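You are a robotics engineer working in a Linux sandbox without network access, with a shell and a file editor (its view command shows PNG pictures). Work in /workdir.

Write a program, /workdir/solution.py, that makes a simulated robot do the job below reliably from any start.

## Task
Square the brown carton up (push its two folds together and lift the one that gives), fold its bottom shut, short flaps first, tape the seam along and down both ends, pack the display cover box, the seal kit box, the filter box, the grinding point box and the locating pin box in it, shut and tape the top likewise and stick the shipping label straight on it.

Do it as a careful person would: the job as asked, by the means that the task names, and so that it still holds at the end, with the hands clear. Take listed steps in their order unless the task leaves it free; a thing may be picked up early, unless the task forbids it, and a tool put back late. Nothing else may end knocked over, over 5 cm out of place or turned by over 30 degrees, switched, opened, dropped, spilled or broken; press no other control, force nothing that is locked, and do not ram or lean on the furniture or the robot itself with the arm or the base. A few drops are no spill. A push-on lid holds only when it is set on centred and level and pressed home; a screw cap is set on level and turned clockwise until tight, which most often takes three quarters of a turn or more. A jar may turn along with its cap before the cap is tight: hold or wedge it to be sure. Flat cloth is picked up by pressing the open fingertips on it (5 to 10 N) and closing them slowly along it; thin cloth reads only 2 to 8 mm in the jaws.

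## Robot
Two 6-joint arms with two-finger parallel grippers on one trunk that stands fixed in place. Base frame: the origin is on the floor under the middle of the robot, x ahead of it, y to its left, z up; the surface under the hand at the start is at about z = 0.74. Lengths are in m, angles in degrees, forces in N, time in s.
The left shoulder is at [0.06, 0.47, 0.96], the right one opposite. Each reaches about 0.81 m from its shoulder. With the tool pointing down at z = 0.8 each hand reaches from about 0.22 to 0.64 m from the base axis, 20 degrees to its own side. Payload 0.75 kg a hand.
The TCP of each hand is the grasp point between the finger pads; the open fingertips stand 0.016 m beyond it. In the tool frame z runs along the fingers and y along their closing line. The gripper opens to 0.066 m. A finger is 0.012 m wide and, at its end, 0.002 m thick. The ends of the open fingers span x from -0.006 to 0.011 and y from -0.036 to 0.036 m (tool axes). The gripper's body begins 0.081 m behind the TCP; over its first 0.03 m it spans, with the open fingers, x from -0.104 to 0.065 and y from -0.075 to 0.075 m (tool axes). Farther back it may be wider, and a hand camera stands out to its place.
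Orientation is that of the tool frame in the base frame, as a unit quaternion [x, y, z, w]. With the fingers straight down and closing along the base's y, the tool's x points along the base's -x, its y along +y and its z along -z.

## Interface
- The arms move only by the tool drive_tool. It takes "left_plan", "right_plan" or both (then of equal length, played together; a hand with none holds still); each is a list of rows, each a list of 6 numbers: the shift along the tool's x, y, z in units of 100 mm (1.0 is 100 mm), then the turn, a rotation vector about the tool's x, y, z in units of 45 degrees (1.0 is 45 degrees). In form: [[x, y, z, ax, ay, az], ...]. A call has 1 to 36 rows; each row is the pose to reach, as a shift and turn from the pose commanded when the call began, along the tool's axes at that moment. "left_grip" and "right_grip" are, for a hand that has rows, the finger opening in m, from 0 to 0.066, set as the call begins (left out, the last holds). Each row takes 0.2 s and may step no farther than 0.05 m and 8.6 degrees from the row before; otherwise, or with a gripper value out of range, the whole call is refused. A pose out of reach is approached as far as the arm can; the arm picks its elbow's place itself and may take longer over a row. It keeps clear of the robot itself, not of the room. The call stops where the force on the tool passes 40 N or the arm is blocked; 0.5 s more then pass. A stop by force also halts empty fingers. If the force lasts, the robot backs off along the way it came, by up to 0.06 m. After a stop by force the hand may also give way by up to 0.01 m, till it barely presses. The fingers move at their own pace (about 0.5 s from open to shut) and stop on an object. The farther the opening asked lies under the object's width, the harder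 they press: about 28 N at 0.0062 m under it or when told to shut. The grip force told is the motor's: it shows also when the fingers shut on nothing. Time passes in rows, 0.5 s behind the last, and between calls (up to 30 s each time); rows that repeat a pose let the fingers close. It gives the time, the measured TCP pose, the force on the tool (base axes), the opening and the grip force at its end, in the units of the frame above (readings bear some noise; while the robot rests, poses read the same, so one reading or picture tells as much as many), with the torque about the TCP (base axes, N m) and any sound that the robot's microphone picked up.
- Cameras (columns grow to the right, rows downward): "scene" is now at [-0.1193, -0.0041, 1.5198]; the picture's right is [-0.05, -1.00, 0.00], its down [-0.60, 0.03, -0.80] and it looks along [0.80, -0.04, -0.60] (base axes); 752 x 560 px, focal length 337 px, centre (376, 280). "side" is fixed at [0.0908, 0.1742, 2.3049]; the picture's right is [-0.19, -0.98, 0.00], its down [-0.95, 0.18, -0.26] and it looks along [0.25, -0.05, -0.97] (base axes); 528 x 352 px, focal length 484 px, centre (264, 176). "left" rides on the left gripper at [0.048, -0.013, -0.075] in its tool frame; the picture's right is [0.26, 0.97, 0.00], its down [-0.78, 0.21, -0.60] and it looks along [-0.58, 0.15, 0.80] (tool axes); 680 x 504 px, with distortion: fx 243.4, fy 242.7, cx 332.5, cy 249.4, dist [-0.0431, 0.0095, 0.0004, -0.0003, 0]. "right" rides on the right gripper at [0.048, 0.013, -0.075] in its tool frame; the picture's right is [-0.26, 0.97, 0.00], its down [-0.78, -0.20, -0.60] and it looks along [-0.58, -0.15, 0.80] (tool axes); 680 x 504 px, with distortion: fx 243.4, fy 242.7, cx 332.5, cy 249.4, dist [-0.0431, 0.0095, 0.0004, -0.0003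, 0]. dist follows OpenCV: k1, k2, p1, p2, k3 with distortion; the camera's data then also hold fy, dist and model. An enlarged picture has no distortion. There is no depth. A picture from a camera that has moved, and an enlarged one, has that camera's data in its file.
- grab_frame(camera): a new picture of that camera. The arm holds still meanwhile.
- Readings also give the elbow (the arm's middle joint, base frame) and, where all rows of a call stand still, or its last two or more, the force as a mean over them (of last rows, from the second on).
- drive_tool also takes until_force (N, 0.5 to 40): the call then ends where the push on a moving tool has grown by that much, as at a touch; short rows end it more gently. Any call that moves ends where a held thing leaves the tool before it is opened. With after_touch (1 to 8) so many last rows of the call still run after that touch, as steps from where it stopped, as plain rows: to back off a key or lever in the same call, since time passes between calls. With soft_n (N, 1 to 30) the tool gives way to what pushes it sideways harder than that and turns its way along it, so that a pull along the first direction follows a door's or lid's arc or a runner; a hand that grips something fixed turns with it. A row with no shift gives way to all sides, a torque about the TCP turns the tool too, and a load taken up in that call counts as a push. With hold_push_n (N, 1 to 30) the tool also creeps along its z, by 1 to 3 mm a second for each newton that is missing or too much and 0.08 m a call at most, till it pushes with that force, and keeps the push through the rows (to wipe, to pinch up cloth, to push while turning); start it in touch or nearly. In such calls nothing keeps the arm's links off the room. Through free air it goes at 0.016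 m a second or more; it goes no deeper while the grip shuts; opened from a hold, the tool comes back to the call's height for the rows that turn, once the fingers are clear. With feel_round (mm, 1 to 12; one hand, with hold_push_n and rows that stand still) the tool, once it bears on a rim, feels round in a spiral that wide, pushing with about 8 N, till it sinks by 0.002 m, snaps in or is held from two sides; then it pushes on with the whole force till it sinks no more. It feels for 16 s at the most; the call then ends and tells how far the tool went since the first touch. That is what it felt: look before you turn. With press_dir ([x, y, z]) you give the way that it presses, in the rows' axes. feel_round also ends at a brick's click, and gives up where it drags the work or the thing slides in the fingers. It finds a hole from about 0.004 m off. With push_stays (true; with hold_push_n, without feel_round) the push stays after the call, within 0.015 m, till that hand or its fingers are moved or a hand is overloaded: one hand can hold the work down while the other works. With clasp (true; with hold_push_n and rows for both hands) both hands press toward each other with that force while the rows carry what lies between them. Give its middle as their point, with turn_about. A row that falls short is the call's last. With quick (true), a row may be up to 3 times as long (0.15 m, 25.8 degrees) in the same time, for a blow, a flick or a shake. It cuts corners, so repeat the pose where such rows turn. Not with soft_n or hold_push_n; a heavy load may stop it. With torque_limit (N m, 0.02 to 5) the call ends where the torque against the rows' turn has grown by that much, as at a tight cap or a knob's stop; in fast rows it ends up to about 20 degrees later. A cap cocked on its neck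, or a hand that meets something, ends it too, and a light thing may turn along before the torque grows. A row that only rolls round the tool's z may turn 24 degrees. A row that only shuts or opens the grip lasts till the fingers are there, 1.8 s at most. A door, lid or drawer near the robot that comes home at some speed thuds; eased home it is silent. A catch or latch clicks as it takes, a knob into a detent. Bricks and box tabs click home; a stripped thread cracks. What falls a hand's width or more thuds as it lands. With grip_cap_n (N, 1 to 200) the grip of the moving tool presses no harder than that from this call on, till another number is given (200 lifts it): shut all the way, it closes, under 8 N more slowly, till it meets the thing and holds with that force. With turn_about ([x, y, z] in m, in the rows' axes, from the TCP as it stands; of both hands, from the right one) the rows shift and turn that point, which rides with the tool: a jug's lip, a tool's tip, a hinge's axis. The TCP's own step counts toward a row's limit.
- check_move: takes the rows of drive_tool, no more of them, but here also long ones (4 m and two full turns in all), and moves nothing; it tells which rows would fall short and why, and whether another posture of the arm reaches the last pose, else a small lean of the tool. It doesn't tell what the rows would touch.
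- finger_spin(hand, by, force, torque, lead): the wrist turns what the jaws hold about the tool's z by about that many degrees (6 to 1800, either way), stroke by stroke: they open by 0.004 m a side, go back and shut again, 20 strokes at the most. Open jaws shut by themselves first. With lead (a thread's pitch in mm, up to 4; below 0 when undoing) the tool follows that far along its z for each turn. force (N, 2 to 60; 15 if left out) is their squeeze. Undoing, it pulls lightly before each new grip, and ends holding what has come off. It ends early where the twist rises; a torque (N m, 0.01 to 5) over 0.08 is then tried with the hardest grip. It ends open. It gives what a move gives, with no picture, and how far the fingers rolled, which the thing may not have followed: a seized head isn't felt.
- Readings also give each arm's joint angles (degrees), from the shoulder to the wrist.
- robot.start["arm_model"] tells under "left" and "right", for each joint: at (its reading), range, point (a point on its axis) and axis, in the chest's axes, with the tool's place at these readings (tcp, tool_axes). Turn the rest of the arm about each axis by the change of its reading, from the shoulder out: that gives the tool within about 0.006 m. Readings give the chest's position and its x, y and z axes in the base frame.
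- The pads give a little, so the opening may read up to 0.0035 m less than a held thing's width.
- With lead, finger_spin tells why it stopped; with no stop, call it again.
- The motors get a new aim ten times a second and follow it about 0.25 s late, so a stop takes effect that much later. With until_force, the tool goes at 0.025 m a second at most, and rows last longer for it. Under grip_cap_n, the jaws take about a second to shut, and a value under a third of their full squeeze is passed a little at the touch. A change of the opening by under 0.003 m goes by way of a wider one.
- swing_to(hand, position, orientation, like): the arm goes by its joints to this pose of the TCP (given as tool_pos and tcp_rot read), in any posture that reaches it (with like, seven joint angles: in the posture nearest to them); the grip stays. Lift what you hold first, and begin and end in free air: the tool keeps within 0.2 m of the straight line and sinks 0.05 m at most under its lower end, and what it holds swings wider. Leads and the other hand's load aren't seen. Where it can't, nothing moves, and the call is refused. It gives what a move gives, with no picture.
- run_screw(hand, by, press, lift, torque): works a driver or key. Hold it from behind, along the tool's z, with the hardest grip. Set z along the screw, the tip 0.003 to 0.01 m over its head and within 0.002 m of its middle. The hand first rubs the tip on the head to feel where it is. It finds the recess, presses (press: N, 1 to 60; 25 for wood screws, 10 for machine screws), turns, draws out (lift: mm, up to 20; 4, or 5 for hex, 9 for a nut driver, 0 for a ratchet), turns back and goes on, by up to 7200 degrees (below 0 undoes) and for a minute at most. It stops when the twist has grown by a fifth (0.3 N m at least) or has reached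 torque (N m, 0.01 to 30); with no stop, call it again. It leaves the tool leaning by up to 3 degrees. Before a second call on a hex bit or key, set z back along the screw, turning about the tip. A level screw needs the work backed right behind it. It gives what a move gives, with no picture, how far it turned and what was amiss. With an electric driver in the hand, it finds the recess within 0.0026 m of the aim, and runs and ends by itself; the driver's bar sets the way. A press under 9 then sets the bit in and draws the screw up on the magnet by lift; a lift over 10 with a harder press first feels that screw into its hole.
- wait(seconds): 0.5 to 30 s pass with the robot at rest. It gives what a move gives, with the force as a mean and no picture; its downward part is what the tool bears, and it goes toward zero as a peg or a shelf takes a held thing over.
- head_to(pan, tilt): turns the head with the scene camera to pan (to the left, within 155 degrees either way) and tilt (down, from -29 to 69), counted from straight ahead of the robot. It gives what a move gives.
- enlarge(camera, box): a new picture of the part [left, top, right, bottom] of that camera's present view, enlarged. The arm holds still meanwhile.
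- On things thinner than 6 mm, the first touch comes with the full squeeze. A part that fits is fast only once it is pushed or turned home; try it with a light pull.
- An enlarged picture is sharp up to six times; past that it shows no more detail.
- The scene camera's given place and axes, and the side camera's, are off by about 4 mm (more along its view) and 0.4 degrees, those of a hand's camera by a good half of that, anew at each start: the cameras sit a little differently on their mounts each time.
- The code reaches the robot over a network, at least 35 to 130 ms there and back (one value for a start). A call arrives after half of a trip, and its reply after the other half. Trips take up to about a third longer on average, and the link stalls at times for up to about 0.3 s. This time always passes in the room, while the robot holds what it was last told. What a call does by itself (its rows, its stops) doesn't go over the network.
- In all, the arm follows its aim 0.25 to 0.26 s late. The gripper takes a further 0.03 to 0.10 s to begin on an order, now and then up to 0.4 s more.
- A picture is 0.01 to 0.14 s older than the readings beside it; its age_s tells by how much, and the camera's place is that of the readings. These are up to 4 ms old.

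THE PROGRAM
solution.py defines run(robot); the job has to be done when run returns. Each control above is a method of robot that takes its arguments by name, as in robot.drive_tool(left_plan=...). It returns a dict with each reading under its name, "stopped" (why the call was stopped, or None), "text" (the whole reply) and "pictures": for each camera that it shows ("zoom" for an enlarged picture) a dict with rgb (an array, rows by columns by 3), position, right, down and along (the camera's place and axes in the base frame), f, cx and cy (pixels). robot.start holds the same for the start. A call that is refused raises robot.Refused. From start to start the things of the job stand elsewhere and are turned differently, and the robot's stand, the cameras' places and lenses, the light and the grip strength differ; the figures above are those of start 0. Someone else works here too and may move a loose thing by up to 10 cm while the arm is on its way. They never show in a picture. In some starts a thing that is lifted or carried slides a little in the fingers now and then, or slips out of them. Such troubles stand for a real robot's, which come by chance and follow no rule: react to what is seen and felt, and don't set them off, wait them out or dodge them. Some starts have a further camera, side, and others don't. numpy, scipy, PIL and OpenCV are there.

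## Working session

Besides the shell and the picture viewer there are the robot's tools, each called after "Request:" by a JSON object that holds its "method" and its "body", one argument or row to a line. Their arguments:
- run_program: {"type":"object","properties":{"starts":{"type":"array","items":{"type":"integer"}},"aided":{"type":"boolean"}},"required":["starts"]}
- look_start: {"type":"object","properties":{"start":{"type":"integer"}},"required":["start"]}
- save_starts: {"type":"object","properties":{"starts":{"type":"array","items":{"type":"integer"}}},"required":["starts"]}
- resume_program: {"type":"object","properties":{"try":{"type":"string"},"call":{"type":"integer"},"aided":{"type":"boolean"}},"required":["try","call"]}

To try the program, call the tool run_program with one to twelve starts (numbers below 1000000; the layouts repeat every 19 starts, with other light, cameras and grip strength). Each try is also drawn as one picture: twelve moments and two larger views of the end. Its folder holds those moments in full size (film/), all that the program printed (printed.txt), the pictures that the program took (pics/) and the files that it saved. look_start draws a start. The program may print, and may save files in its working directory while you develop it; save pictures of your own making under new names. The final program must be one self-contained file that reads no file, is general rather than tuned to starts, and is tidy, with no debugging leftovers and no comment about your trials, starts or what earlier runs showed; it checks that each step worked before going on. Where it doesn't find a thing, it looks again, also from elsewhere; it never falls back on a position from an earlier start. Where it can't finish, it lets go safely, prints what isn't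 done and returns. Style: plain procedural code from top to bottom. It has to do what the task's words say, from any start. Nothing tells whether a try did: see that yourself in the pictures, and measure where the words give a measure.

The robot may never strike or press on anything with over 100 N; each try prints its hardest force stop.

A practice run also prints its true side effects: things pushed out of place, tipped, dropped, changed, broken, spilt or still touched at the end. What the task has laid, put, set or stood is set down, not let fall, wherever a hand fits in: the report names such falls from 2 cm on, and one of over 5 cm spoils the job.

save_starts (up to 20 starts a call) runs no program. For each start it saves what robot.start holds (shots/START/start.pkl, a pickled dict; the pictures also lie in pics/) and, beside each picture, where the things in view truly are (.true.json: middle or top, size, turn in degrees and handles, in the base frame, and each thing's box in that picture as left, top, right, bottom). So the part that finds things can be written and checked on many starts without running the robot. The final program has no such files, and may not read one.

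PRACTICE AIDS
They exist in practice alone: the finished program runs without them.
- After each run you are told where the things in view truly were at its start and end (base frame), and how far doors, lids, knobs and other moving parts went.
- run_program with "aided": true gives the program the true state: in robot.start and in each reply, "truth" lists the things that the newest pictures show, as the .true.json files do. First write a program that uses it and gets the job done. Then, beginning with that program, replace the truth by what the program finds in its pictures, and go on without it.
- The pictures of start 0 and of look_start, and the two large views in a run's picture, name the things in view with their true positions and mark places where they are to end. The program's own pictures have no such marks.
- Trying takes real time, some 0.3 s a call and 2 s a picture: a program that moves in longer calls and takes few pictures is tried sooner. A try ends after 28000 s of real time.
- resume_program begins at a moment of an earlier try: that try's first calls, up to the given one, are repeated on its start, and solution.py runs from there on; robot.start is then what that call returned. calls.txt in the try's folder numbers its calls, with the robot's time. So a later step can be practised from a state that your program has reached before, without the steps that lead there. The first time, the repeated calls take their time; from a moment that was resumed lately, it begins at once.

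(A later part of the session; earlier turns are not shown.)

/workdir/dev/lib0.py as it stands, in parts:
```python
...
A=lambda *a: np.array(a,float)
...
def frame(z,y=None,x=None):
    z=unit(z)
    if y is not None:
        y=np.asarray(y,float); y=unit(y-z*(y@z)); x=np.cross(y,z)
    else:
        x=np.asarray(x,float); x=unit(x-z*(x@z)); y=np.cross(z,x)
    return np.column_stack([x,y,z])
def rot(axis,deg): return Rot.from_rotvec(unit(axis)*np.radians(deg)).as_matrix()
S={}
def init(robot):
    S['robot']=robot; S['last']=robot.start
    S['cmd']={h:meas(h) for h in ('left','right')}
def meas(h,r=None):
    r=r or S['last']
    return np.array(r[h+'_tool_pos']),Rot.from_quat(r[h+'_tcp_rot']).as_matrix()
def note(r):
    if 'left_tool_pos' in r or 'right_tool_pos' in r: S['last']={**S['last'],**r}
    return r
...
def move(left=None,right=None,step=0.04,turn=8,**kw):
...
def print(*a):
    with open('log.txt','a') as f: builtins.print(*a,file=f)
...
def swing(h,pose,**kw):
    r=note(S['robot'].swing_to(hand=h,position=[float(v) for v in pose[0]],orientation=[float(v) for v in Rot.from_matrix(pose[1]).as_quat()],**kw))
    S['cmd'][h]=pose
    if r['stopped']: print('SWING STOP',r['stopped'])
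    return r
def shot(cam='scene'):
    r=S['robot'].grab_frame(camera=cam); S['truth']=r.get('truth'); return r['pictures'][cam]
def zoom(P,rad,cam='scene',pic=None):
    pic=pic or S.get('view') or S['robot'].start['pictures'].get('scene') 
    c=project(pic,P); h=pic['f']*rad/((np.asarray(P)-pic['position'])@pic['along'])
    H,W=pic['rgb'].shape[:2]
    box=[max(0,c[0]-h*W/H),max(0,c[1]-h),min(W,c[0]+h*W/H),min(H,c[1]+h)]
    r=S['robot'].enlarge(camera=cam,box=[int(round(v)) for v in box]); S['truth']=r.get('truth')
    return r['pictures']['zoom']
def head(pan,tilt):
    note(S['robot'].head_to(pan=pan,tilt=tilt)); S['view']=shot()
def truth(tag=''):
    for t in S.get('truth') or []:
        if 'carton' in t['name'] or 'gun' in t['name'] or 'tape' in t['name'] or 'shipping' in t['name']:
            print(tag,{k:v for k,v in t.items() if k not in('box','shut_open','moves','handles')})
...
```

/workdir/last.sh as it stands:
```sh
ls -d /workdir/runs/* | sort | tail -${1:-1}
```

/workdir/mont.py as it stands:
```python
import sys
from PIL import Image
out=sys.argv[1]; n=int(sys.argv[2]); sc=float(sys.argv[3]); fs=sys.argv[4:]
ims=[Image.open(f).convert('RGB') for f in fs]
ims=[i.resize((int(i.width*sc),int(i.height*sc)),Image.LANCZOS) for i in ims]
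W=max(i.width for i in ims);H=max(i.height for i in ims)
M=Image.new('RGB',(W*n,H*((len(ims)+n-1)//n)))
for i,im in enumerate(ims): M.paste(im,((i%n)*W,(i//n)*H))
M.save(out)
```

View /tmp/a.png

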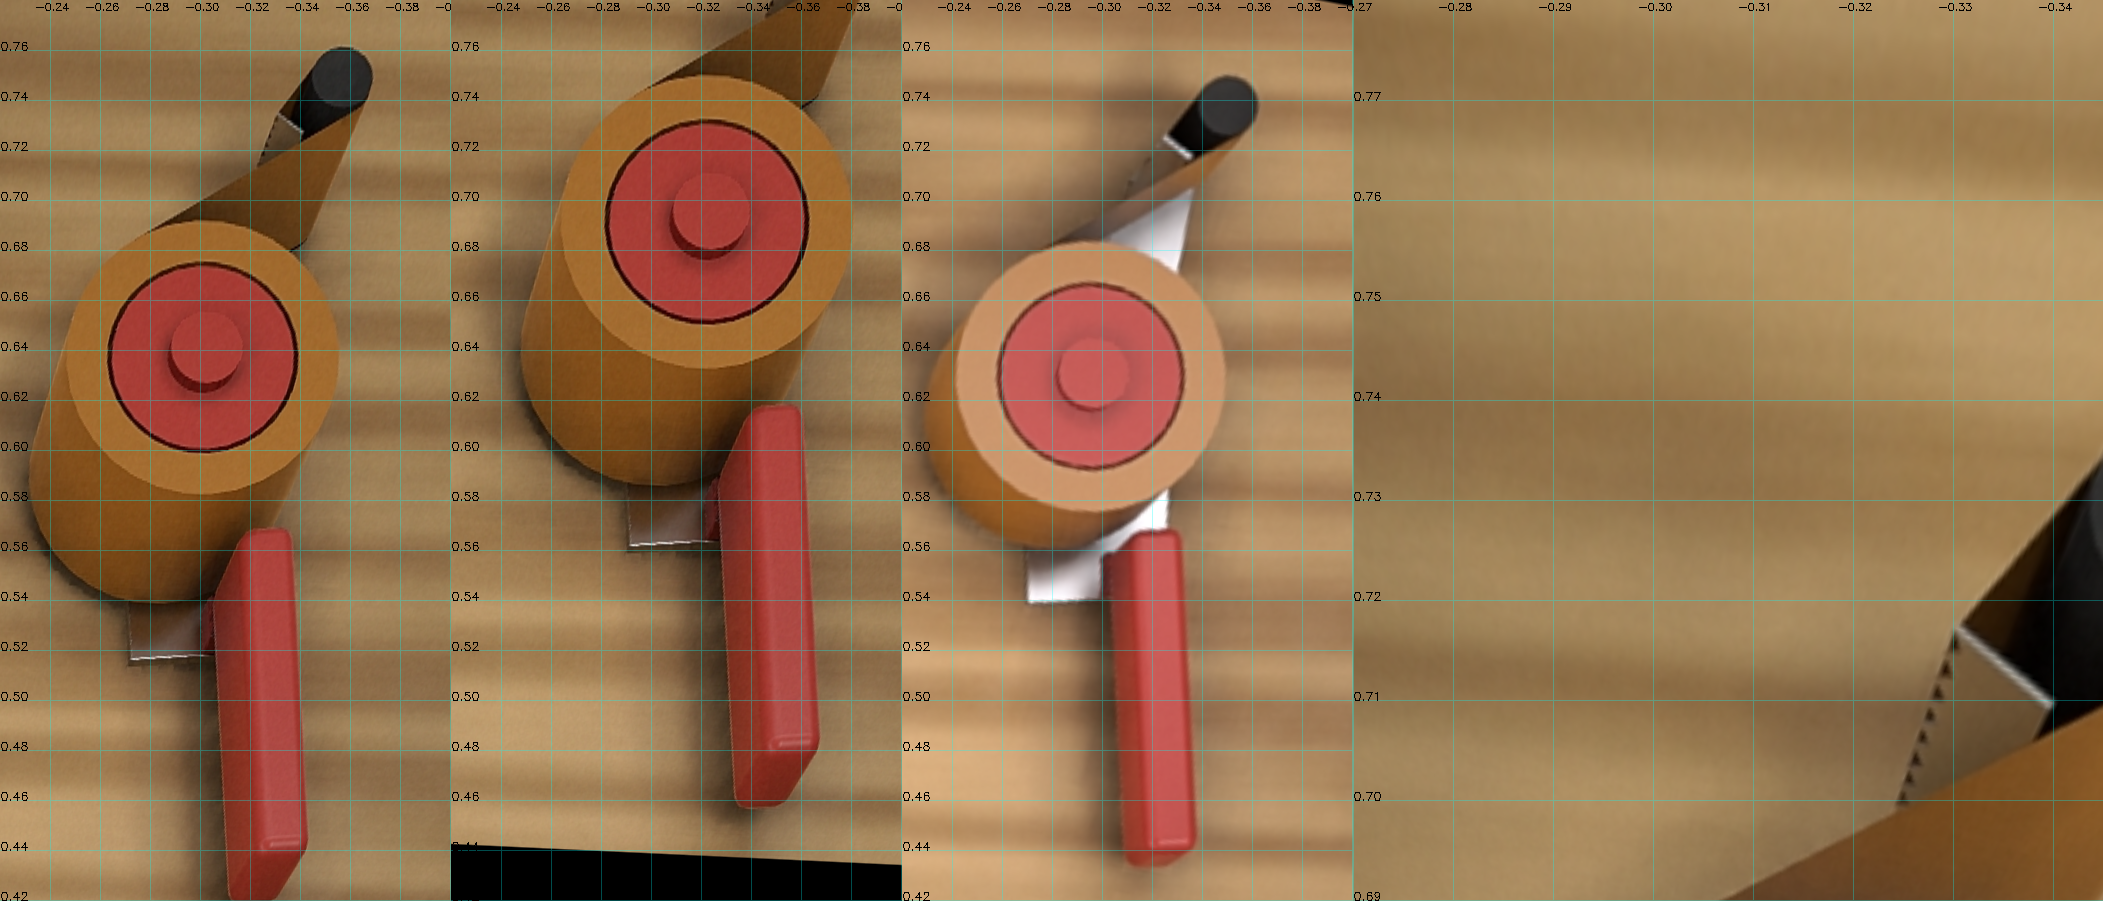

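View /tmp/b.png

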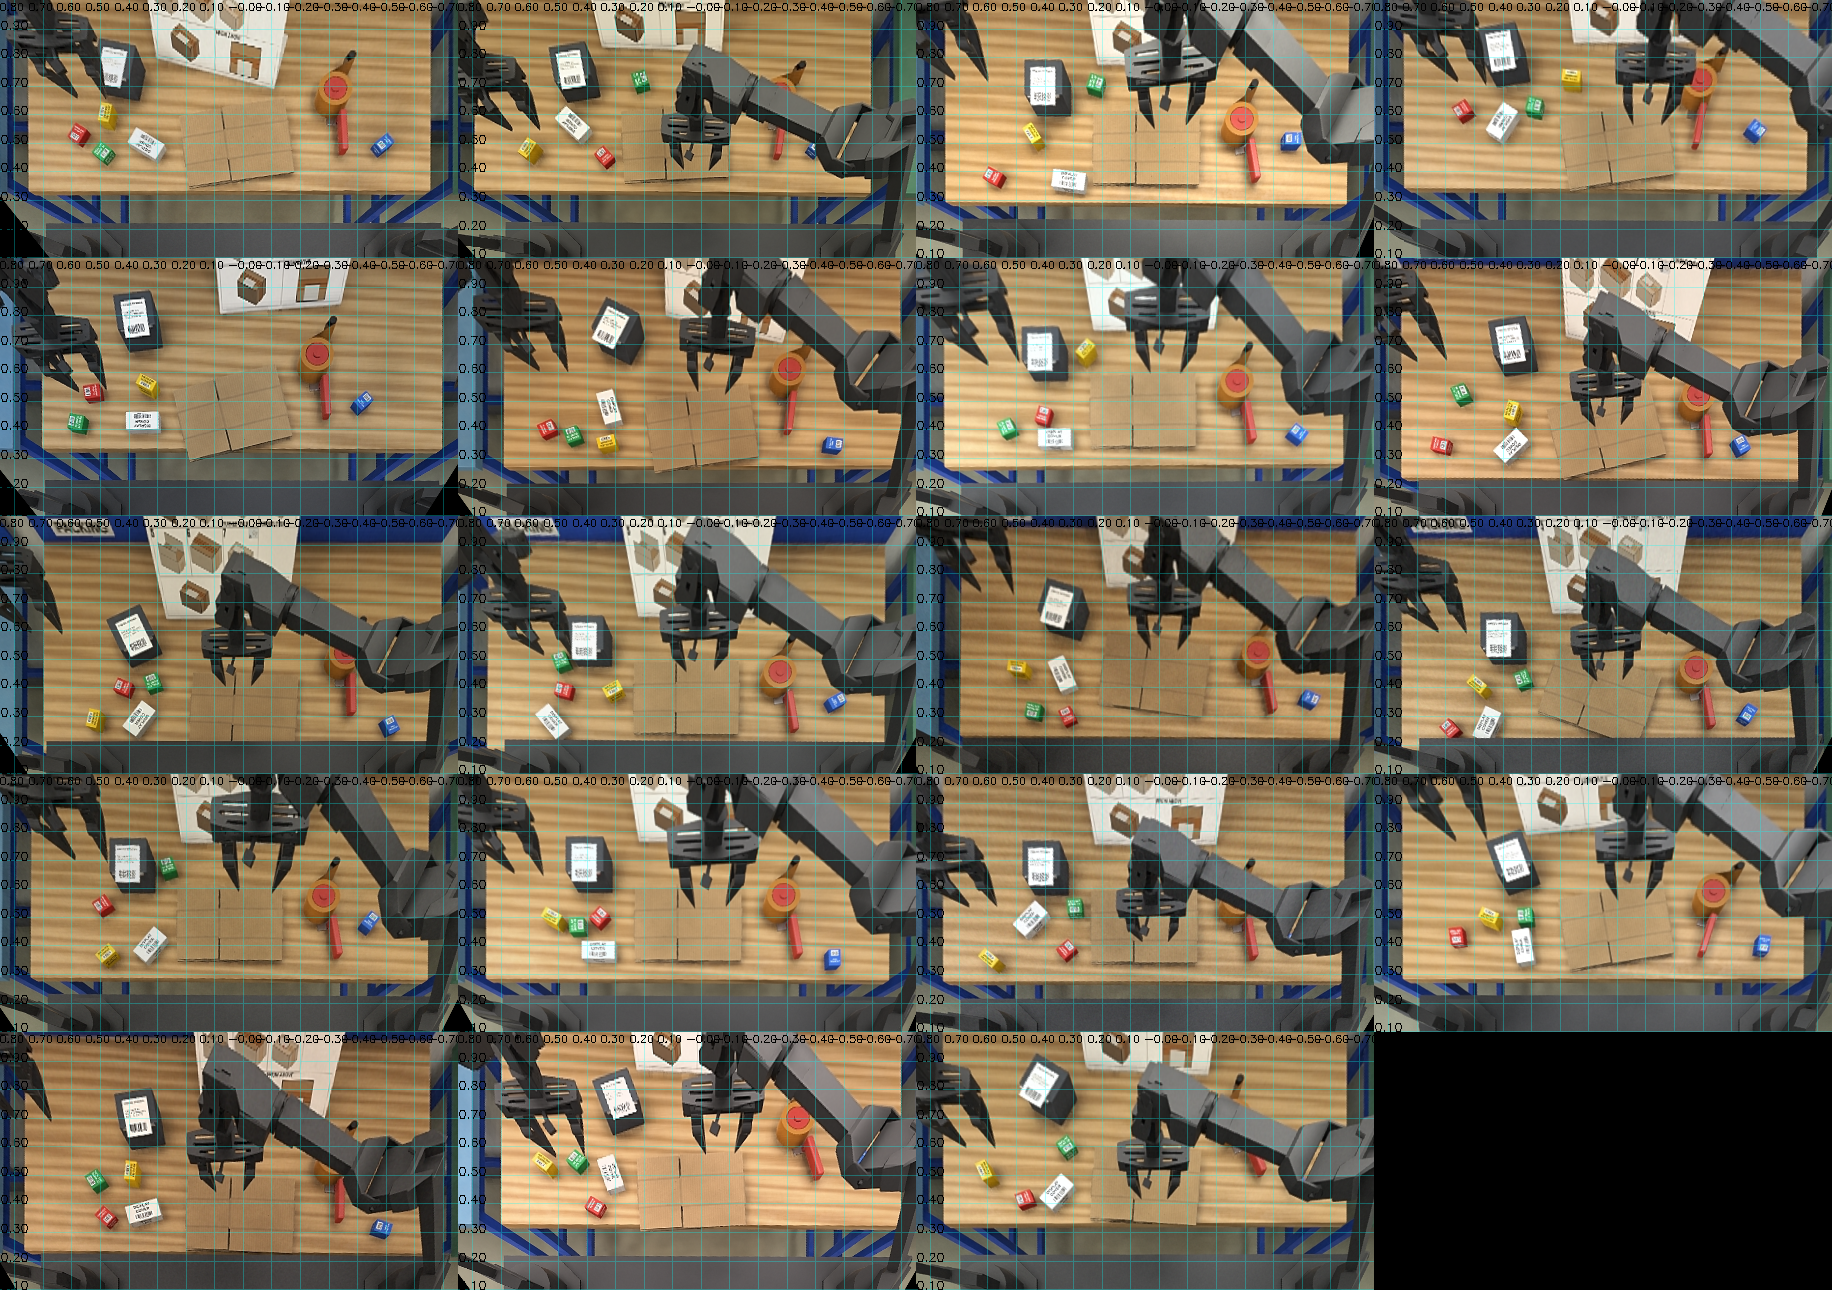

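```bash
cd /workdir; cat > dev/kin.py <<'EOF'
def _Rx(a): c,s=np.cos(a),np.sin(a); return np.array([[1,0,0],[0,c,-s],[0,s,c]])
def _Ry(a): c,s=np.cos(a),np.sin(a); return np.array([[c,0,s],[0,1,0],[-s,0,c]])
def _Rz(a): c,s=np.cos(a),np.sin(a); return np.array([[c,-s,0],[s,c,0],[0,0,1]])
_R0=np.array([[0,0,1],[0,1,0],[-1,0,0.]])
_M=np.diag([1,-1,1.])
def fk(h,q):
    q=np.radians(q); sh=np.array([0.06,-0.47,0.96])
    R=_Rz(q[0])@_Ry(q[1]); el=sh+R@[0.0595,0,0.3]
    R=R@_Ry(q[3]-np.pi/2); wr=el+R@[0.3,0,0]
    R=R@_Rx(q[4])@_Ry(q[5])@_Rx(q[6]); p=wr+R@[0.1997,0,0]; R=R@_R0
    if h=='left': return _M@p,_M@R@_M,_M@el,_M@wr
    return p,R,el,wr
def ik(h,pose):
    """both wrist postures, and wrist distance"""
    p,R=pose
    if h=='left': p,R=_M@p,_M@R@_M
    w=p-0.1997*R[:,2]-[0.06,-0.47,0.96]; d=np.linalg.norm(w); a=np.hypot(0.0595,0.3); b=0.3
    q1=np.arctan2(w[1],w[0]); r=np.hypot(w[0],w[1])
    dd=min(d,a+b-1e-4)
    up=np.arctan2(w[2],r)+np.arccos(np.clip((a*a+dd*dd-b*b)/(2*a*dd),-1,1))
    q2=np.arctan2(0.3,0.0595)-up
    fore=np.arctan2(w[2],r)-np.arccos(np.clip((b*b+dd*dd-a*a)/(2*b*dd),-1,1))
    q4=-fore-q2+np.pi/2
    W=(_Rz(q1)@_Ry(-fore)).T@R@_R0.T
    q6=np.arccos(np.clip(W[0,0],-1,1)); q5=np.arctan2(W[1,0],-W[2,0]); q7=np.arctan2(W[0,1],W[0,2])
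    wrap=lambda x:(x+np.pi)%(2*np.pi)-np.pi
    return np.degrees([q1,q2,0,q4,q5,q6,q7]),np.degrees([q1,q2,0,q4,wrap(q5+np.pi),-q6,wrap(q7+np.pi)]),d
EOF
cat >> dev/lib0.py <<'EOF'
def sw(h,pose,flip=0):
    return swing(h,pose,like=[float(v) for v in ik(h,pose)[flip]])
def settle(n=2,gain=1.0,**tg):
    for i in range(n):
        a={}
        for h,t in tg.items():
            m=meas(h); c=S['cmd'][h]
            a[h]=(c[0]+gain*(t[0]-m[0]),Rot.from_rotvec(gain*Rot.from_matrix(t[1]@m[1].T).as_rotvec()).as_matrix()@c[1])
        move(**a)
def goto(left=None,right=None,n=1,**kw):
    r=move(left,right,**kw)
    if not r['stopped']: settle(n,**{h:(w[-1] if isinstance(w,list) else w) for h,w in (('left',left),('right',right)) if w is not None})
    return r
def grip(h,w,n=1,**kw):
    return move(**{h:[S['cmd'][h]]*n,h+'_grip':w},**kw)
def thing(n):
    for t in S.get('truth') or []:
        if t['name']==n: return t
def rep(tag='',hands=('left','right')):
    for h in ([hands] if isinstance(hands,str) else hands):
        p,R=meas(h); c,C=S['cmd'][h]
        print(tag,h[0],'t',S['last']['time'],'pos',p,'err',((p-c)*1000).round(1),'rot',np.degrees(Rot.from_matrix(R@C.T).as_rotvec()).round(1),'F',S['last'][h+'_force'],'w',S['last'][h+'_grip_width'],S['last'][h+'_finger_force'],'q',np.delete(S['last'][h+'_joint angles'],2).round(0))
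EOF
cat > mk.sh <<'EOF'
cat /workdir/dev/lib0.py /workdir/dev/kin.py /workdir/dev/e.py > /workdir/solution.py; python3 -m py_compile /workdir/solution.py
EOF
chmod +x mk.sh
cat > show.sh <<'EOF'
# show.sh cols scale [runs back]
for d in $(/workdir/last.sh ${3:-1}); do echo $d; cat $d/log.txt 2>/dev/null; tail -c 1500 $d/printed.txt; done
d=$(/workdir/last.sh); cd $d/pics; python3 /workdir/mont.py /tmp/a.png ${1:-3} ${2:-0.8} $(ls *.png | grep -v ^000 | grep -v scene)
EOF
chmod +x show.sh
cat > dev/e.py <<'EOF'
def run(robot):
    init(robot)
    sw('right',(A(0.3,-0.5,0.95),D)); head(-18,50)
    g=thing('red tape gun'); print(g)
    u=rot(Z,g['yaw'])@X; v=np.cross(Z,u); H=A(*g['handles'][0])
    for tilt,du in ((0,0.045),(45,0.045)):
        R=frame(-Z*np.cos(np.radians(tilt))+u*np.sin(np.radians(tilt)),y=v)
        P=H+u*du+A(0,0,-0.005)
        goto(right=(P+Z*0.07,R),right_grip=0.05); goto(right=(P,R),n=2); rep('at','right')
        grip('right',0); rep('grip','right'); zoom(H+0.08*u,0.15); print(thing('red tape gun'))
        move(right=(S['cmd']['right'][0]+Z*0.1,S['cmd']['right'][1]),step=0.015); rep('lift','right'); note(robot.wait(seconds=2)); zoom(H+0.08*u+Z*0.08,0.15); print(thing('red tape gun'))
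        shot('right')
        move(right=(S['cmd']['right'][0]-Z*0.1,S['cmd']['right'][1]),step=0.015); grip('right',0.05); move(right=(P+Z*0.08,R))
        zoom(H+0.08*u,0.15); print(thing('red tape gun'))
        g=thing('red tape gun'); u=rot(Z,g['yaw'])@X; v=np.cross(Z,u); H=A(*g['handles'][0])
EOF
./mk.sh; python3 -c "
exec(open('solution.py').read())
import builtins
q=[-3.5, 49.8, 0.0, 73.5, 80.2, 41.5, -106.7]
p,R,_,_=fk('right',q); builtins.print(p,ik('right',(p,R)))
p,R,_,_=fk('left',[19.76, 1.6, 0.0, 96.15, 0.04, 83.48, 19.58]); builtins.print(p,R,ik('left',(p,R)))
"
```

```text
[ 0.6977 -0.3784  0.8425] (array([  -3.5,   49.8,    0. ,   73.5,   80.2,   41.5, -106.7]), array([ -3.5,  49.8,   0. ,  73.5, -99.8, -41.5,  73.3]), np.float64(0.518548817934725))
[0.3995 0.3479 1.0181] [[-0.9998  0.0031 -0.0204]
 [ 0.003   1.      0.0066]
 [ 0.0205  0.0065 -0.9998]] (array([19.76,  1.6 ,  0.  , 96.15,  0.04, 83.48, 19.58]), array([  19.76,    1.6 ,    0.  ,   96.15, -179.96,  -83.48, -160.42]), np.float64(0.44693520195717923))
```

Request:
{"method": "run_program", "body": {
  "starts": [2],
  "aided": true
}}

```text
start 2: the program ran to its end; ended at 34 s after 33 calls; force stops 0; side effects: none; picture: runs/005_start2/film.png
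truly, at the start (base frame, m): brown carton middle [0.465, 0.125, 0.742], turned -90.0 degrees; display cover box middle [0.344, 0.31, 0.752], turned -98.0 degrees; brown carton inside top [0.42, 0.125, 0.818], turned -90.0 degrees; seal kit box middle [0.67, 0.221, 0.752], turned -18.0 degrees; filter box middle [0.489, 0.428, 0.758], turned -147.0 degrees; grinding point box middle [0.357, 0.568, 0.751], turned 152.0 degrees; locating pin box middle [0.484, -0.443, 0.754], turned -180.0 degrees; shipping label middle [0.6, 0.37, 0.815], turned -90.0 degrees; brown carton back bottom flap middle [0.376, -0.025, 0.751], turned to 0.0 degrees (shut 90.0, open 0.0); brown carton back wall middle [0.465, -0.025, 0.751], turned to 178.0 degrees (shut 90.0, open 0.0); brown carton front bottom flap middle [0.376, 0.125, 0.742], turned to 0.0 degrees (shut 90.0, open 0.0); brown carton left bottom flap middle [0.38, 0.16, 0.748], turned to 0.0 degrees (shut 90.0, open 0.0); brown carton left wall middle [0.465, 0.16, 0.748], turned to 2.0 degrees (shut 90.0, open 0.0); brown carton back top flap middle [0.554, -0.025, 0.751], turned to 0.0 degrees (shut 90.0, open 0.0); label feeder middle [0.626, 0.37, 0.777], turned -90.0 degrees; brown carton front top flap middle [0.554, 0.125, 0.742], turned to 0.0 degrees (shut 90.0, open 0.0)
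truly, at the end (base frame, m): brown carton middle [0.465, 0.125, 0.742], turned -90.0 degrees; display cover box middle [0.344, 0.31, 0.752], turned -98.0 degrees; brown carton inside top [0.42, 0.125, 0.818], turned -90.0 degrees; seal kit box middle [0.67, 0.221, 0.752], turned -18.0 degrees; filter box middle [0.489, 0.428, 0.758], turned -147.0 degrees; grinding point box middle [0.357, 0.568, 0.751], turned 152.0 degrees; locating pin box middle [0.484, -0.443, 0.754], turned -180.0 degrees; shipping label middle [0.6, 0.37, 0.815], turned -90.0 degrees; red tape gun middle [0.492, -0.26, 0.769], turned 20.0 degrees; brown carton back bottom flap middle [0.376, -0.025, 0.751], turned to 0.0 degrees (shut 90.0, open 0.0); brown carton back wall middle [0.465, -0.025, 0.751], turned to 178.0 degrees (shut 90.0, open 0.0); brown carton back top flap middle [0.554, -0.025, 0.751], turned to 0.0 degrees (shut 90.0, open 0.0); brown carton left bottom flap middle [0.38, 0.16, 0.748], turned to 0.0 degrees (shut 90.0, open 0.0); label feeder middle [0.626, 0.37, 0.777], turned -90.0 degrees; brown carton left wall middle [0.465, 0.16, 0.748], turned to 2.0 degrees (shut 90.0, open 0.0); brown carton front bottom flap middle [0.376, 0.125, 0.742], turned to 0.0 degrees (shut 90.0, open 0.0)
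truly, parts that move: brown carton back bottom flap turns from 90 (shut) to 0 (open) degrees: 0 at the start, 0 to 0 on the way, 0 at the end; brown carton back wall turns from 90 (shut) to 0 (open) degrees: 178 at the start, 178 to 178 on the way, 178 at the end; brown carton front bottom flap turns from 90 (shut) to 0 (open) degrees: 0 at the start, 0 to 0 on the way, 0 at the end; brown carton left bottom flap turns from 90 (shut) to 0 (open) degrees: 0 at the start, 0 to 0 on the way, 0 at the end; brown carton left wall turns from 90 (shut) to 0 (open) degrees: 2 at the start, 2 to 2 on the way, 2 at the end; brown carton back top flap turns from 90 (shut) to 0 (open) degrees: 0 at the start, 0 to 0 on the way, 0 at the end; brown carton front top flap turns from 90 (shut) to 0 (open) degrees: 0 at the start, 0 to 0 on the way, 0 at the end; brown carton left top flap turns from 90 (shut) to 0 (open) degrees: 0 at the start, 0 to 0 on the way, 0 at the end
```

```bash
cd /workdir; ./show.sh 4 0.65
```

```text
/workdir/runs/005_start2
{'name': 'red tape gun', 'centre': [0.489, -0.276, 0.769], 'size': [0.307, 0.125, 0.058], 'yaw': 10.0, 'tilt': 0, 'foot_top_z': [0.74, 0.798], 'handles': [[0.4, -0.309, 0.769]]}
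at r t 9.2 pos [ 0.4433 -0.3017  0.7607] err [-4.9 -4.7 -8.3] rot [-0.5  1.2 -0.3] F [-0.7, -1.0, -0.1] w 0.0499 0.1 q [ 24.  33. 104.   0.  44.  14.]
grip r t 10.7 pos [ 0.4431 -0.3017  0.7608] err [-5.1 -4.7 -8.2] rot [-0.5  1.3 -0.3] F [-2.2, -1.2, -0.1] w 0.0216 33.0 q [ 24.  33. 104.   0.  44.  14.]
{'name': 'red tape gun', 'centre': [0.486, -0.27, 0.769], 'size': [0.307, 0.125, 0.058], 'yaw': 16.0, 'tilt': 0, 'foot_top_z': [0.74, 0.798], 'handles': [[0.4, -0.312, 0.769]]}
lift r t 12.7 pos [ 0.4383 -0.3034  0.8477] err [ -9.9  -6.4 -21.3] rot [-1.3  2.9 -0. ] F [1.1, 0.1, -7.5] w 0.0216 33.7 q [ 24.  23. 101.   0.  58.  14.]
{'name': 'red tape gun', 'centre': [0.482, -0.271, 0.83], 'size': [0.307, 0.125, 0.058], 'yaw': 15.0, 'tilt': 28, 'foot_top_z': [0.728, 0.932], 'handles': [[0.408, -0.31, 0.875]]}
{'name': 'red tape gun', 'centre': [0.489, -0.267, 0.769], 'size': [0.307, 0.125, 0.058], 'yaw': 17.0, 'tilt': 0, 'foot_top_z': [0.74, 0.798], 'handles': [[0.404, -0.311, 0.769]]}
at r t 24.8 pos [ 0.4191 -0.3091  0.7603] err [-87.6 -37.1  -9.9] rot [-14.5  54.   -8.1] F [-1.8, -0.6, 2.9] w 0.0497 0.0 q [  27.   24.  131. -101.    5.  112.]
grip r t 25.8 pos [ 0.4205 -0.3084  0.7599] err [-86.2 -36.4 -10.3] rot [-13.8  53.8  -8.4] F [-0.1, -0.9, 1.0] w 0.0223 33.0 q [  27.   24.  131. -109.    6.  121.]
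{'name': 'red tape gun', 'centre': [0.489, -0.262, 0.769], 'size': [0.307, 0.125, 0.058], 'yaw': 15.0, 'tilt': 0, 'foot_top_z': [0.74, 0.798], 'handles': [[0.403, -0.303, 0.769]]}
lift r t 27.8 pos [ 0.4914 -0.2935  0.8073] err [-15.3 -21.5 -62.9] rot [-15.1  55.1  -7.8] F [-4.4, -2.8, -2.6] w 0.0216 33.0 q [ 24.  24. 113. -13.  17.  20.]
{'name': 'red tape gun', 'centre': [0.559, -0.244, 0.797], 'size': [0.307, 0.125, 0.058], 'yaw': 18.0, 'tilt': 15, 'foot_top_z': [0.725, 0.868], 'handles': [[0.479, -0.288, 0.821]]}
{'name': 'red tape gun', 'centre': [0.492, -0.26, 0.769], 'size': [0.307, 0.125, 0.058], 'yaw': 20.0, 'tilt': 0, 'foot_top_z': [0.74, 0.798], 'handles': [[0.41, -0.308, 0.769]]}
```

View /tmp/a.png

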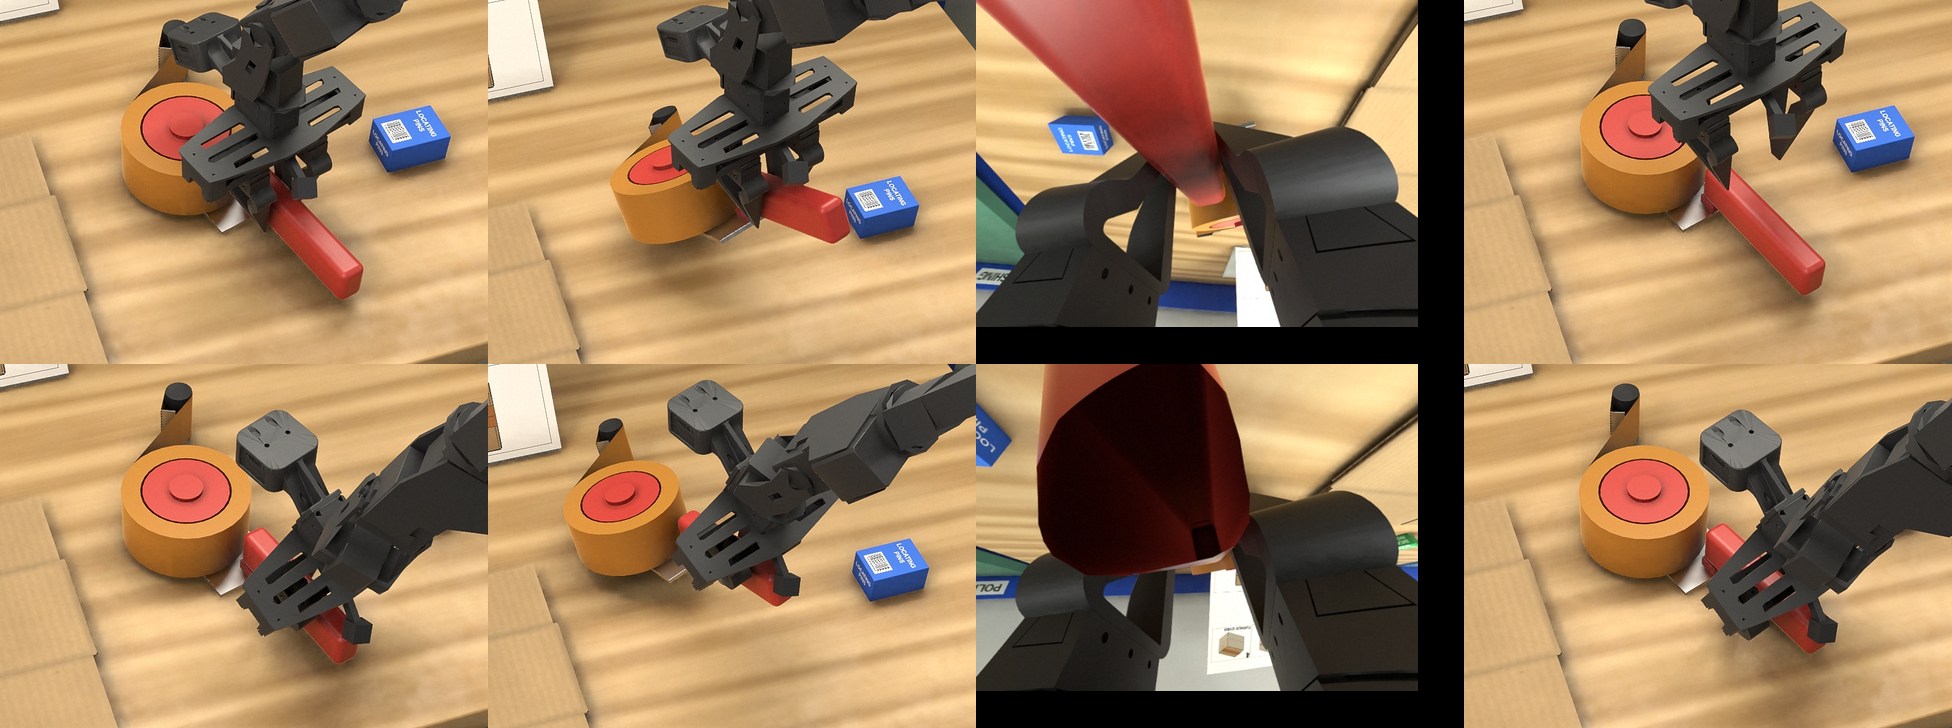

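```bash
cd /workdir; cat > dev/e.py <<'EOF'
def rel(h,d,R=None,about=None,**kw):
    p,C=S['cmd'][h]
    if R is None: R=np.eye(3)
    if about is None: about=p
    return move(**{h:(about+R@(p-about)+np.asarray(d,float),R@C)},**kw)
def run(robot):
    init(robot)
    sw('right',(A(0.3,-0.5,0.95),D)); head(-18,46)
    g=thing('red tape gun'); print(g)
    u=rot(Z,g['yaw'])@X; v=np.cross(Z,u); H=A(*g['handles'][0])
    R=frame(-Z,y=v)
    P=H-u*0.02+A(0,0,-0.005)
    goto(right=(P+Z*0.07,R),right_grip=0.05); goto(right=(P,R),n=2); rep('at','right')
    grip('right',0); rep('grip','right')
    p=S['cmd']['right'][0]; N=p+u*0.262
    move(right=[(N+rot(v,a)@(p-N)*(1+a/1500),R) for a in range(0,81,5)],step=0.02); rep('up','right')
    zoom(N+Z*0.15,0.22); print(thing('red tape gun'))
    rel('right',[-0.1,0,0.08],step=0.02); rep('up','right'); print(S['last']['right_ft_torque'])
    zoom(N+Z*0.15-0.1*X,0.22); print(thing('red tape gun'))
    for i in range(2):
        rel('right',[0,0,-0.03],step=0.01); rep('dn','right'); print(S['last']['right_ft_torque'])
        rel('right',[0,0,0.03],step=0.01); rep('up','right'); print(S['last']['right_ft_torque'])
    shot('right')
EOF
./mk.sh
```

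```text
(no output)
```

Request:
{"method": "run_program", "body": {
  "starts": [2],
  "aided": true
}}

```text
start 2: the program ran to its end; ended at 25 s after 18 calls; force stops 0; side effects: pk gun is still touched; picture: runs/006_start2/film.png
truly, at the start (base frame, m): brown carton middle [0.465, 0.125, 0.742], turned -90.0 degrees; display cover box middle [0.344, 0.31, 0.752], turned -98.0 degrees; brown carton inside top [0.42, 0.125, 0.818], turned -90.0 degrees; seal kit box middle [0.67, 0.221, 0.752], turned -18.0 degrees; filter box middle [0.489, 0.428, 0.758], turned -147.0 degrees; grinding point box middle [0.357, 0.568, 0.751], turned 152.0 degrees; locating pin box middle [0.484, -0.443, 0.754], turned -180.0 degrees; shipping label middle [0.6, 0.37, 0.815], turned -90.0 degrees; brown carton back bottom flap middle [0.376, -0.025, 0.751], turned to 0.0 degrees (shut 90.0, open 0.0); brown carton back wall middle [0.465, -0.025, 0.751], turned to 178.0 degrees (shut 90.0, open 0.0); brown carton front bottom flap middle [0.376, 0.125, 0.742], turned to 0.0 degrees (shut 90.0, open 0.0); brown carton left bottom flap middle [0.38, 0.16, 0.748], turned to 0.0 degrees (shut 90.0, open 0.0); brown carton left wall middle [0.465, 0.16, 0.748], turned to 2.0 degrees (shut 90.0, open 0.0); brown carton back top flap middle [0.554, -0.025, 0.751], turned to 0.0 degrees (shut 90.0, open 0.0); label feeder middle [0.626, 0.37, 0.777], turned -90.0 degrees; brown carton front top flap middle [0.554, 0.125, 0.742], turned to 0.0 degrees (shut 90.0, open 0.0)
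truly, at the end (base frame, m): brown carton middle [0.465, 0.125, 0.742], turned -90.0 degrees; display cover box middle [0.344, 0.31, 0.752], turned -98.0 degrees; brown carton inside top [0.42, 0.125, 0.818], turned -90.0 degrees; seal kit box middle [0.67, 0.221, 0.752], turned -18.0 degrees; filter box middle [0.489, 0.428, 0.758], turned -147.0 degrees; grinding point box middle [0.357, 0.568, 0.751], turned 152.0 degrees; locating pin box middle [0.484, -0.443, 0.754], turned -180.0 degrees; shipping label middle [0.6, 0.37, 0.815], turned -90.0 degrees; red tape gun middle [0.494, -0.261, 0.98], turned -11.0 degrees; brown carton left bottom flap middle [0.38, 0.16, 0.748], turned to 0.0 degrees (shut 90.0, open 0.0); label feeder middle [0.626, 0.37, 0.777], turned -90.0 degrees; brown carton left wall middle [0.465, 0.16, 0.748], turned to 2.0 degrees (shut 90.0, open 0.0); brown carton right wall middle [0.465, -0.06, 0.744], turned to 2.0 degrees (shut 90.0, open 0.0); brown carton front bottom flap middle [0.376, 0.125, 0.742], turned to 0.0 degrees (shut 90.0, open 0.0); brown carton right bottom flap middle [0.38, -0.06, 0.744], turned to -0.0 degrees (shut 90.0, open 0.0); brown carton back wall middle [0.465, -0.025, 0.751], turned to 178.0 degrees (shut 90.0, open 0.0)
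truly, parts that move: brown carton back bottom flap turns from 90 (shut) to 0 (open) degrees: 0 at the start, 0 to 0 on the way, 0 at the end; brown carton back wall turns from 90 (shut) to 0 (open) degrees: 178 at the start, 178 to 178 on the way, 178 at the end; brown carton front bottom flap turns from 90 (shut) to 0 (open) degrees: 0 at the start, 0 to 0 on the way, 0 at the end; brown carton left bottom flap turns from 90 (shut) to 0 (open) degrees: 0 at the start, 0 to 0 on the way, 0 at the end; brown carton left wall turns from 90 (shut) to 0 (open) degrees: 2 at the start, 2 to 2 on the way, 2 at the end; brown carton back top flap turns from 90 (shut) to 0 (open) degrees: 0 at the start, 0 to 0 on the way, 0 at the end; brown carton front top flap turns from 90 (shut) to 0 (open) degrees: 0 at the start, 0 to 0 on the way, 0 at the end; brown carton left top flap turns from 90 (shut) to 0 (open) degrees: 0 at the start, 0 to 0 on the way, 0 at the end
```

```bash
cd /workdir; ./show.sh 3 0.8; tail -1 $(./last.sh)/calls.txt
```

```text
/workdir/runs/006_start2
{'name': 'red tape gun', 'centre': [0.489, -0.276, 0.769], 'size': [0.307, 0.125, 0.058], 'yaw': 10.0, 'tilt': 0, 'foot_top_z': [0.74, 0.798], 'handles': [[0.4, -0.309, 0.769]]}
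at r t 8.9 pos [ 0.3784 -0.3137  0.7613] err [-5.7 -3.7 -6.6] rot [-0.6  1.6 -0.2] F [-1.5, -1.3, -1.1] w 0.0499 0.0 q [ 26.  25. 119.   0.  36.  16.]
grip r t 10.4 pos [ 0.3785 -0.3137  0.7613] err [-5.6 -3.7 -6.6] rot [-0.6  1.6 -0.3] F [-1.3, -1.7, 0.3] w 0.0233 32.8 q [ 26.  25. 119.   0.  36.  16.]
up r t 17.2 pos [ 0.5641 -0.2758  1.0156] err [-30.8  -3.  -24.1] rot [-0.8  2.  -0. ] F [-8.8, -3.3, -6.3] w 0.0216 27.7 q [ 21.  49.  20.   0. 113.  11.]
{'name': 'red tape gun', 'centre': [0.59, -0.255, 0.896], 'size': [0.307, 0.125, 0.058], 'yaw': -9.0, 'tilt': 83, 'foot_top_z': [0.737, 1.056], 'handles': [[0.582, -0.269, 0.99]]}
up r t 19.2 pos [ 0.4721 -0.2776  1.0907] err [-22.8  -4.8 -29. ] rot [-1.1  2.3 -0.1] F [11.0, 4.9, 1.2] w 0.0216 27.7 q [ 25.  24.  51.   0. 108.  15.]
[-0.08, 0.03, 0.07]
{'name': 'red tape gun', 'centre': [0.498, -0.259, 0.971], 'size': [0.307, 0.125, 0.058], 'yaw': -14.0, 'tilt': 83, 'foot_top_z': [0.812, 1.131], 'handles': [[0.491, -0.272, 1.065]]}
dn r t 20.6 pos [ 0.47   -0.2782  1.0608] err [-24.9  -5.4 -28.9] rot [-1.3  2.6 -0. ] F [10.6, 4.3, -1.2] w 0.0216 27.5 q [ 25.  22.  60.   0. 101.  15.]
[-0.14, 0.17, 0.05]
up r t 22.0 pos [ 0.4665 -0.2798  1.0989] err [-28.4  -7.  -20.8] rot [-0.8  1.7 -0.1] F [-8.6, -3.4, -8.5] w 0.0216 27.8 q [ 25.  22.  52.   0. 108.  15.]
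[-0.08, 0.08, 0.04]
dn r t 23.3 pos [ 0.4701 -0.2782  1.0605] err [-24.8  -5.4 -29.2] rot [-1.3  2.7 -0.1] F [11.1, 4.4, -0.3] w 0.0216 27.5 q [ 25.  22.  60.   0. 101.  15.]
[-0.13, 0.17, 0.04]
up r t 24.7 pos [ 0.4665 -0.2796  1.0985] err [-28.4  -6.8 -21.2] rot [-0.8  1.7 -0.1] F [-8.5, -4.8, -10.1] w 0.0216 27.7 q [ 25.  22.  52.   0. 108.  15.]
[-0.08, 0.08, 0.02]
18 24.7 s grab_frame
```

View /tmp/a.png

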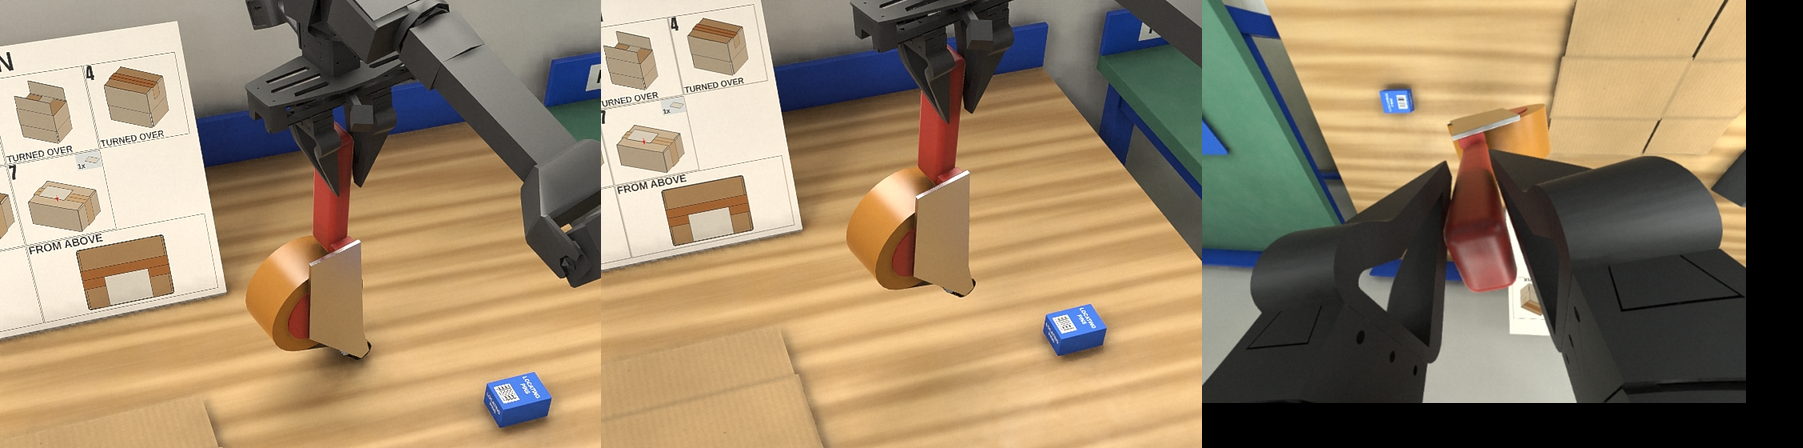

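```bash
cd /workdir; cat >> dev/lib0.py <<'EOF'
def rel(h,d,R=None,about=None,**kw):
    p,C=S['cmd'][h]
    if R is None: R=np.eye(3)
    if about is None: about=p
    return move(**{h:(about+R@(p-about)+np.asarray(d,float),R@C)},**kw)
class Count:
    def __init__(s,r,n): s._r=r; s.n=n; s.start=r.start; s.Refused=r.Refused
    def __getattr__(s,k):
        f=getattr(s._r,k)
        def g(**kw):
            r=f(**kw); s.n+=1; return r
        return g
import pickle,base64
def mark(name):
    note(S['robot'].wait(seconds=0.5))
    v=S.get('view'); st={k:S[k] for k in S if k not in('robot','last','view','truth')}
    if v is not None: st['view']={**v,'rgb':np.zeros(v['rgb'].shape[:2]+(0,))}
    with open('mark_%s.txt'%name,'w') as f: f.write('RESUME=(%d,%r)\n'%(S['robot'].n,base64.b64encode(pickle.dumps(st)).decode()))
    print('MARK',name,S['robot'].n)
RESUME=None
def init(robot):
    S['robot']=Count(robot,RESUME[0] if RESUME else 0); S['last']=robot.start
    S['cmd']={h:meas(h) for h in ('left','right')}
    if RESUME: S.update(pickle.loads(base64.b64decode(RESUME[1])))
    return S['robot']
EOF
cat > mk.sh <<'EOF'
cat /workdir/dev/lib0.py /workdir/dev/kin.py $1 /workdir/dev/e.py > /workdir/solution.py; python3 -m py_compile /workdir/solution.py
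[ -n "$1" ] && head -c 14 $1; true
EOF
cat > dev/e.py <<'EOF'
def run(robot):
    robot=init(robot)
    sw('right',(A(0.3,-0.5,0.95),D)); head(-12,48)
    g=thing('red tape gun'); print(g)
    u=rot(Z,g['yaw'])@X; v=np.cross(Z,u); H=A(*g['handles'][0])
    R=frame(-Z,y=v)
    P=H-u*0.02+A(0,0,-0.005)
    goto(right=(P+Z*0.07,R),right_grip=0.05); goto(right=(P,R),n=2); rep('at','right')
    grip('right',0); rep('grip','right')
    p=S['cmd']['right'][0]; N=p+u*0.262
    move(right=[(N+rot(v,a)@(p-N)*(1+a/1500),R) for a in range(0,81,5)],step=0.02); rep('up','right')
    rel('right',[-0.1,0,0.08],step=0.02)
    goto(left=(A(0.42,0.19,0.85),frame(A(0.2,-0.4,-1),x=-X)),left_grip=0)
    move(left=(A(0.42,0.19,0.745),frame(A(0.2,-0.4,-1),x=-X))); rep('hold','left')
    R=rot(X,30)@D; off=A(0,-0.037,0.252)
    T=A(0.40,0.0,0.80)
    goto(right=(T-R@off,R),step=0.02); rep('over','right'); zoom(T,0.12); truth()
    mark('a')
    rel('right',[0,0,-0.03],step=0.01); rep('dn','right')
    for i in range(3):
        rel('right',[0,0,-0.01],step=0.01); rep('dn','right')
    zoom(T-0.04*Z,0.12); print(thing('red tape gun'))
    for i in range(4):
        rel('right',[0,-0.025,0],step=0.01); rep('go','right')
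        if i%2: zoom(T-0.04*Z-0.05*Y,0.12); print(thing('red tape gun'))
    mark('b')
    for i in range(3):
        rel('right',[0,0,0.03],step=0.01); rep('up','right')
        zoom(T-0.0*Z-0.05*Y,0.12); print(thing('red tape gun'))
    print([t['name'] for t in S['truth']])
EOF
./mk.sh
```

```text
(no output)
```

Request:
{"method": "run_program", "body": {
  "starts": [2],
  "aided": true
}}

```text
start 2: the program ran to its end; ended at 42 s after 36 calls; force stops 0; side effects: pk carton left is still touched; pk gun is still touched; picture: runs/007_start2/film.png
truly, at the start (base frame, m): brown carton middle [0.465, 0.125, 0.742], turned -90.0 degrees; display cover box middle [0.344, 0.31, 0.752], turned -98.0 degrees; brown carton inside top [0.42, 0.125, 0.818], turned -90.0 degrees; seal kit box middle [0.67, 0.221, 0.752], turned -18.0 degrees; filter box middle [0.489, 0.428, 0.758], turned -147.0 degrees; grinding point box middle [0.357, 0.568, 0.751], turned 152.0 degrees; locating pin box middle [0.484, -0.443, 0.754], turned -180.0 degrees; shipping label middle [0.6, 0.37, 0.815], turned -90.0 degrees; brown carton back bottom flap middle [0.376, -0.025, 0.751], turned to 0.0 degrees (shut 90.0, open 0.0); brown carton back wall middle [0.465, -0.025, 0.751], turned to 178.0 degrees (shut 90.0, open 0.0); brown carton front bottom flap middle [0.376, 0.125, 0.742], turned to 0.0 degrees (shut 90.0, open 0.0); brown carton left bottom flap middle [0.38, 0.16, 0.748], turned to 0.0 degrees (shut 90.0, open 0.0); brown carton left wall middle [0.465, 0.16, 0.748], turned to 2.0 degrees (shut 90.0, open 0.0); brown carton back top flap middle [0.554, -0.025, 0.751], turned to 0.0 degrees (shut 90.0, open 0.0); label feeder middle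 [0.626, 0.37, 0.777], turned -90.0 degrees; brown carton front top flap middle [0.554, 0.125, 0.742], turned to 0.0 degrees (shut 90.0, open 0.0)
truly, at the end (base frame, m): brown carton middle [0.47, 0.121, 0.742], turned -90.0 degrees; display cover box middle [0.344, 0.31, 0.752], turned -98.0 degrees; brown carton inside top [0.426, 0.121, 0.818], turned -90.0 degrees; seal kit box middle [0.67, 0.221, 0.752], turned -18.0 degrees; filter box middle [0.489, 0.428, 0.758], turned -147.0 degrees; grinding point box middle [0.357, 0.568, 0.751], turned 152.0 degrees; locating pin box middle [0.484, -0.443, 0.754], turned -180.0 degrees; shipping label middle [0.6, 0.37, 0.815], turned -90.0 degrees; brown carton left wall middle [0.471, 0.156, 0.748], turned to 2.0 degrees (shut 90.0, open 0.0); brown carton left bottom flap middle [0.386, 0.156, 0.748], turned to 0.0 degrees (shut 90.0, open 0.0); brown carton front bottom flap middle [0.382, 0.121, 0.742], turned to 0.2 degrees (shut 90.0, open 0.0); brown carton left top flap middle [0.556, 0.155, 0.748], turned to 0.0 degrees (shut 90.0, open 0.0); red tape gun middle [0.414, -0.12, 0.958], turned 84.0 degrees; brown carton front top flap middle [0.559, 0.12, 0.742], turned to -0.0 degrees (shut 90.0, open 0.0); brown carton back wall middle [0.469, -0.029, 0.751], turned to 178.0 degrees (shut 90.0, open 0.0); brown carton back bottom flap middle [0.38, -0.029, 0.751], turned to 0.0 degrees (shut 90.0, open 0.0)
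truly, parts that move: brown carton back bottom flap turns from 90 (shut) to 0 (open) degrees: 0 at the start, 0 to 0 on the way, 0 at the end; brown carton back wall turns from 90 (shut) to 0 (open) degrees: 178 at the start, 178 to 178 on the way, 178 at the end; brown carton front bottom flap turns from 90 (shut) to 0 (open) degrees: 0 at the start, 0 to 0.2 on the way, 0.2 at the end; brown carton left bottom flap turns from 90 (shut) to 0 (open) degrees: 0 at the start, 0 to 0 on the way, 0 at the end; brown carton left wall turns from 90 (shut) to 0 (open) degrees: 2 at the start, 2 to 2 on the way, 2 at the end; brown carton back top flap turns from 90 (shut) to 0 (open) degrees: 0 at the start, 0 to 0 on the way, 0 at the end; brown carton front top flap turns from 90 (shut) to 0 (open) degrees: 0 at the start, 0 to 0 on the way, -0 at the end; brown carton left top flap turns from 90 (shut) to 0 (open) degrees: 0 at the start, 0 to 0 on the way, 0 at the end
```

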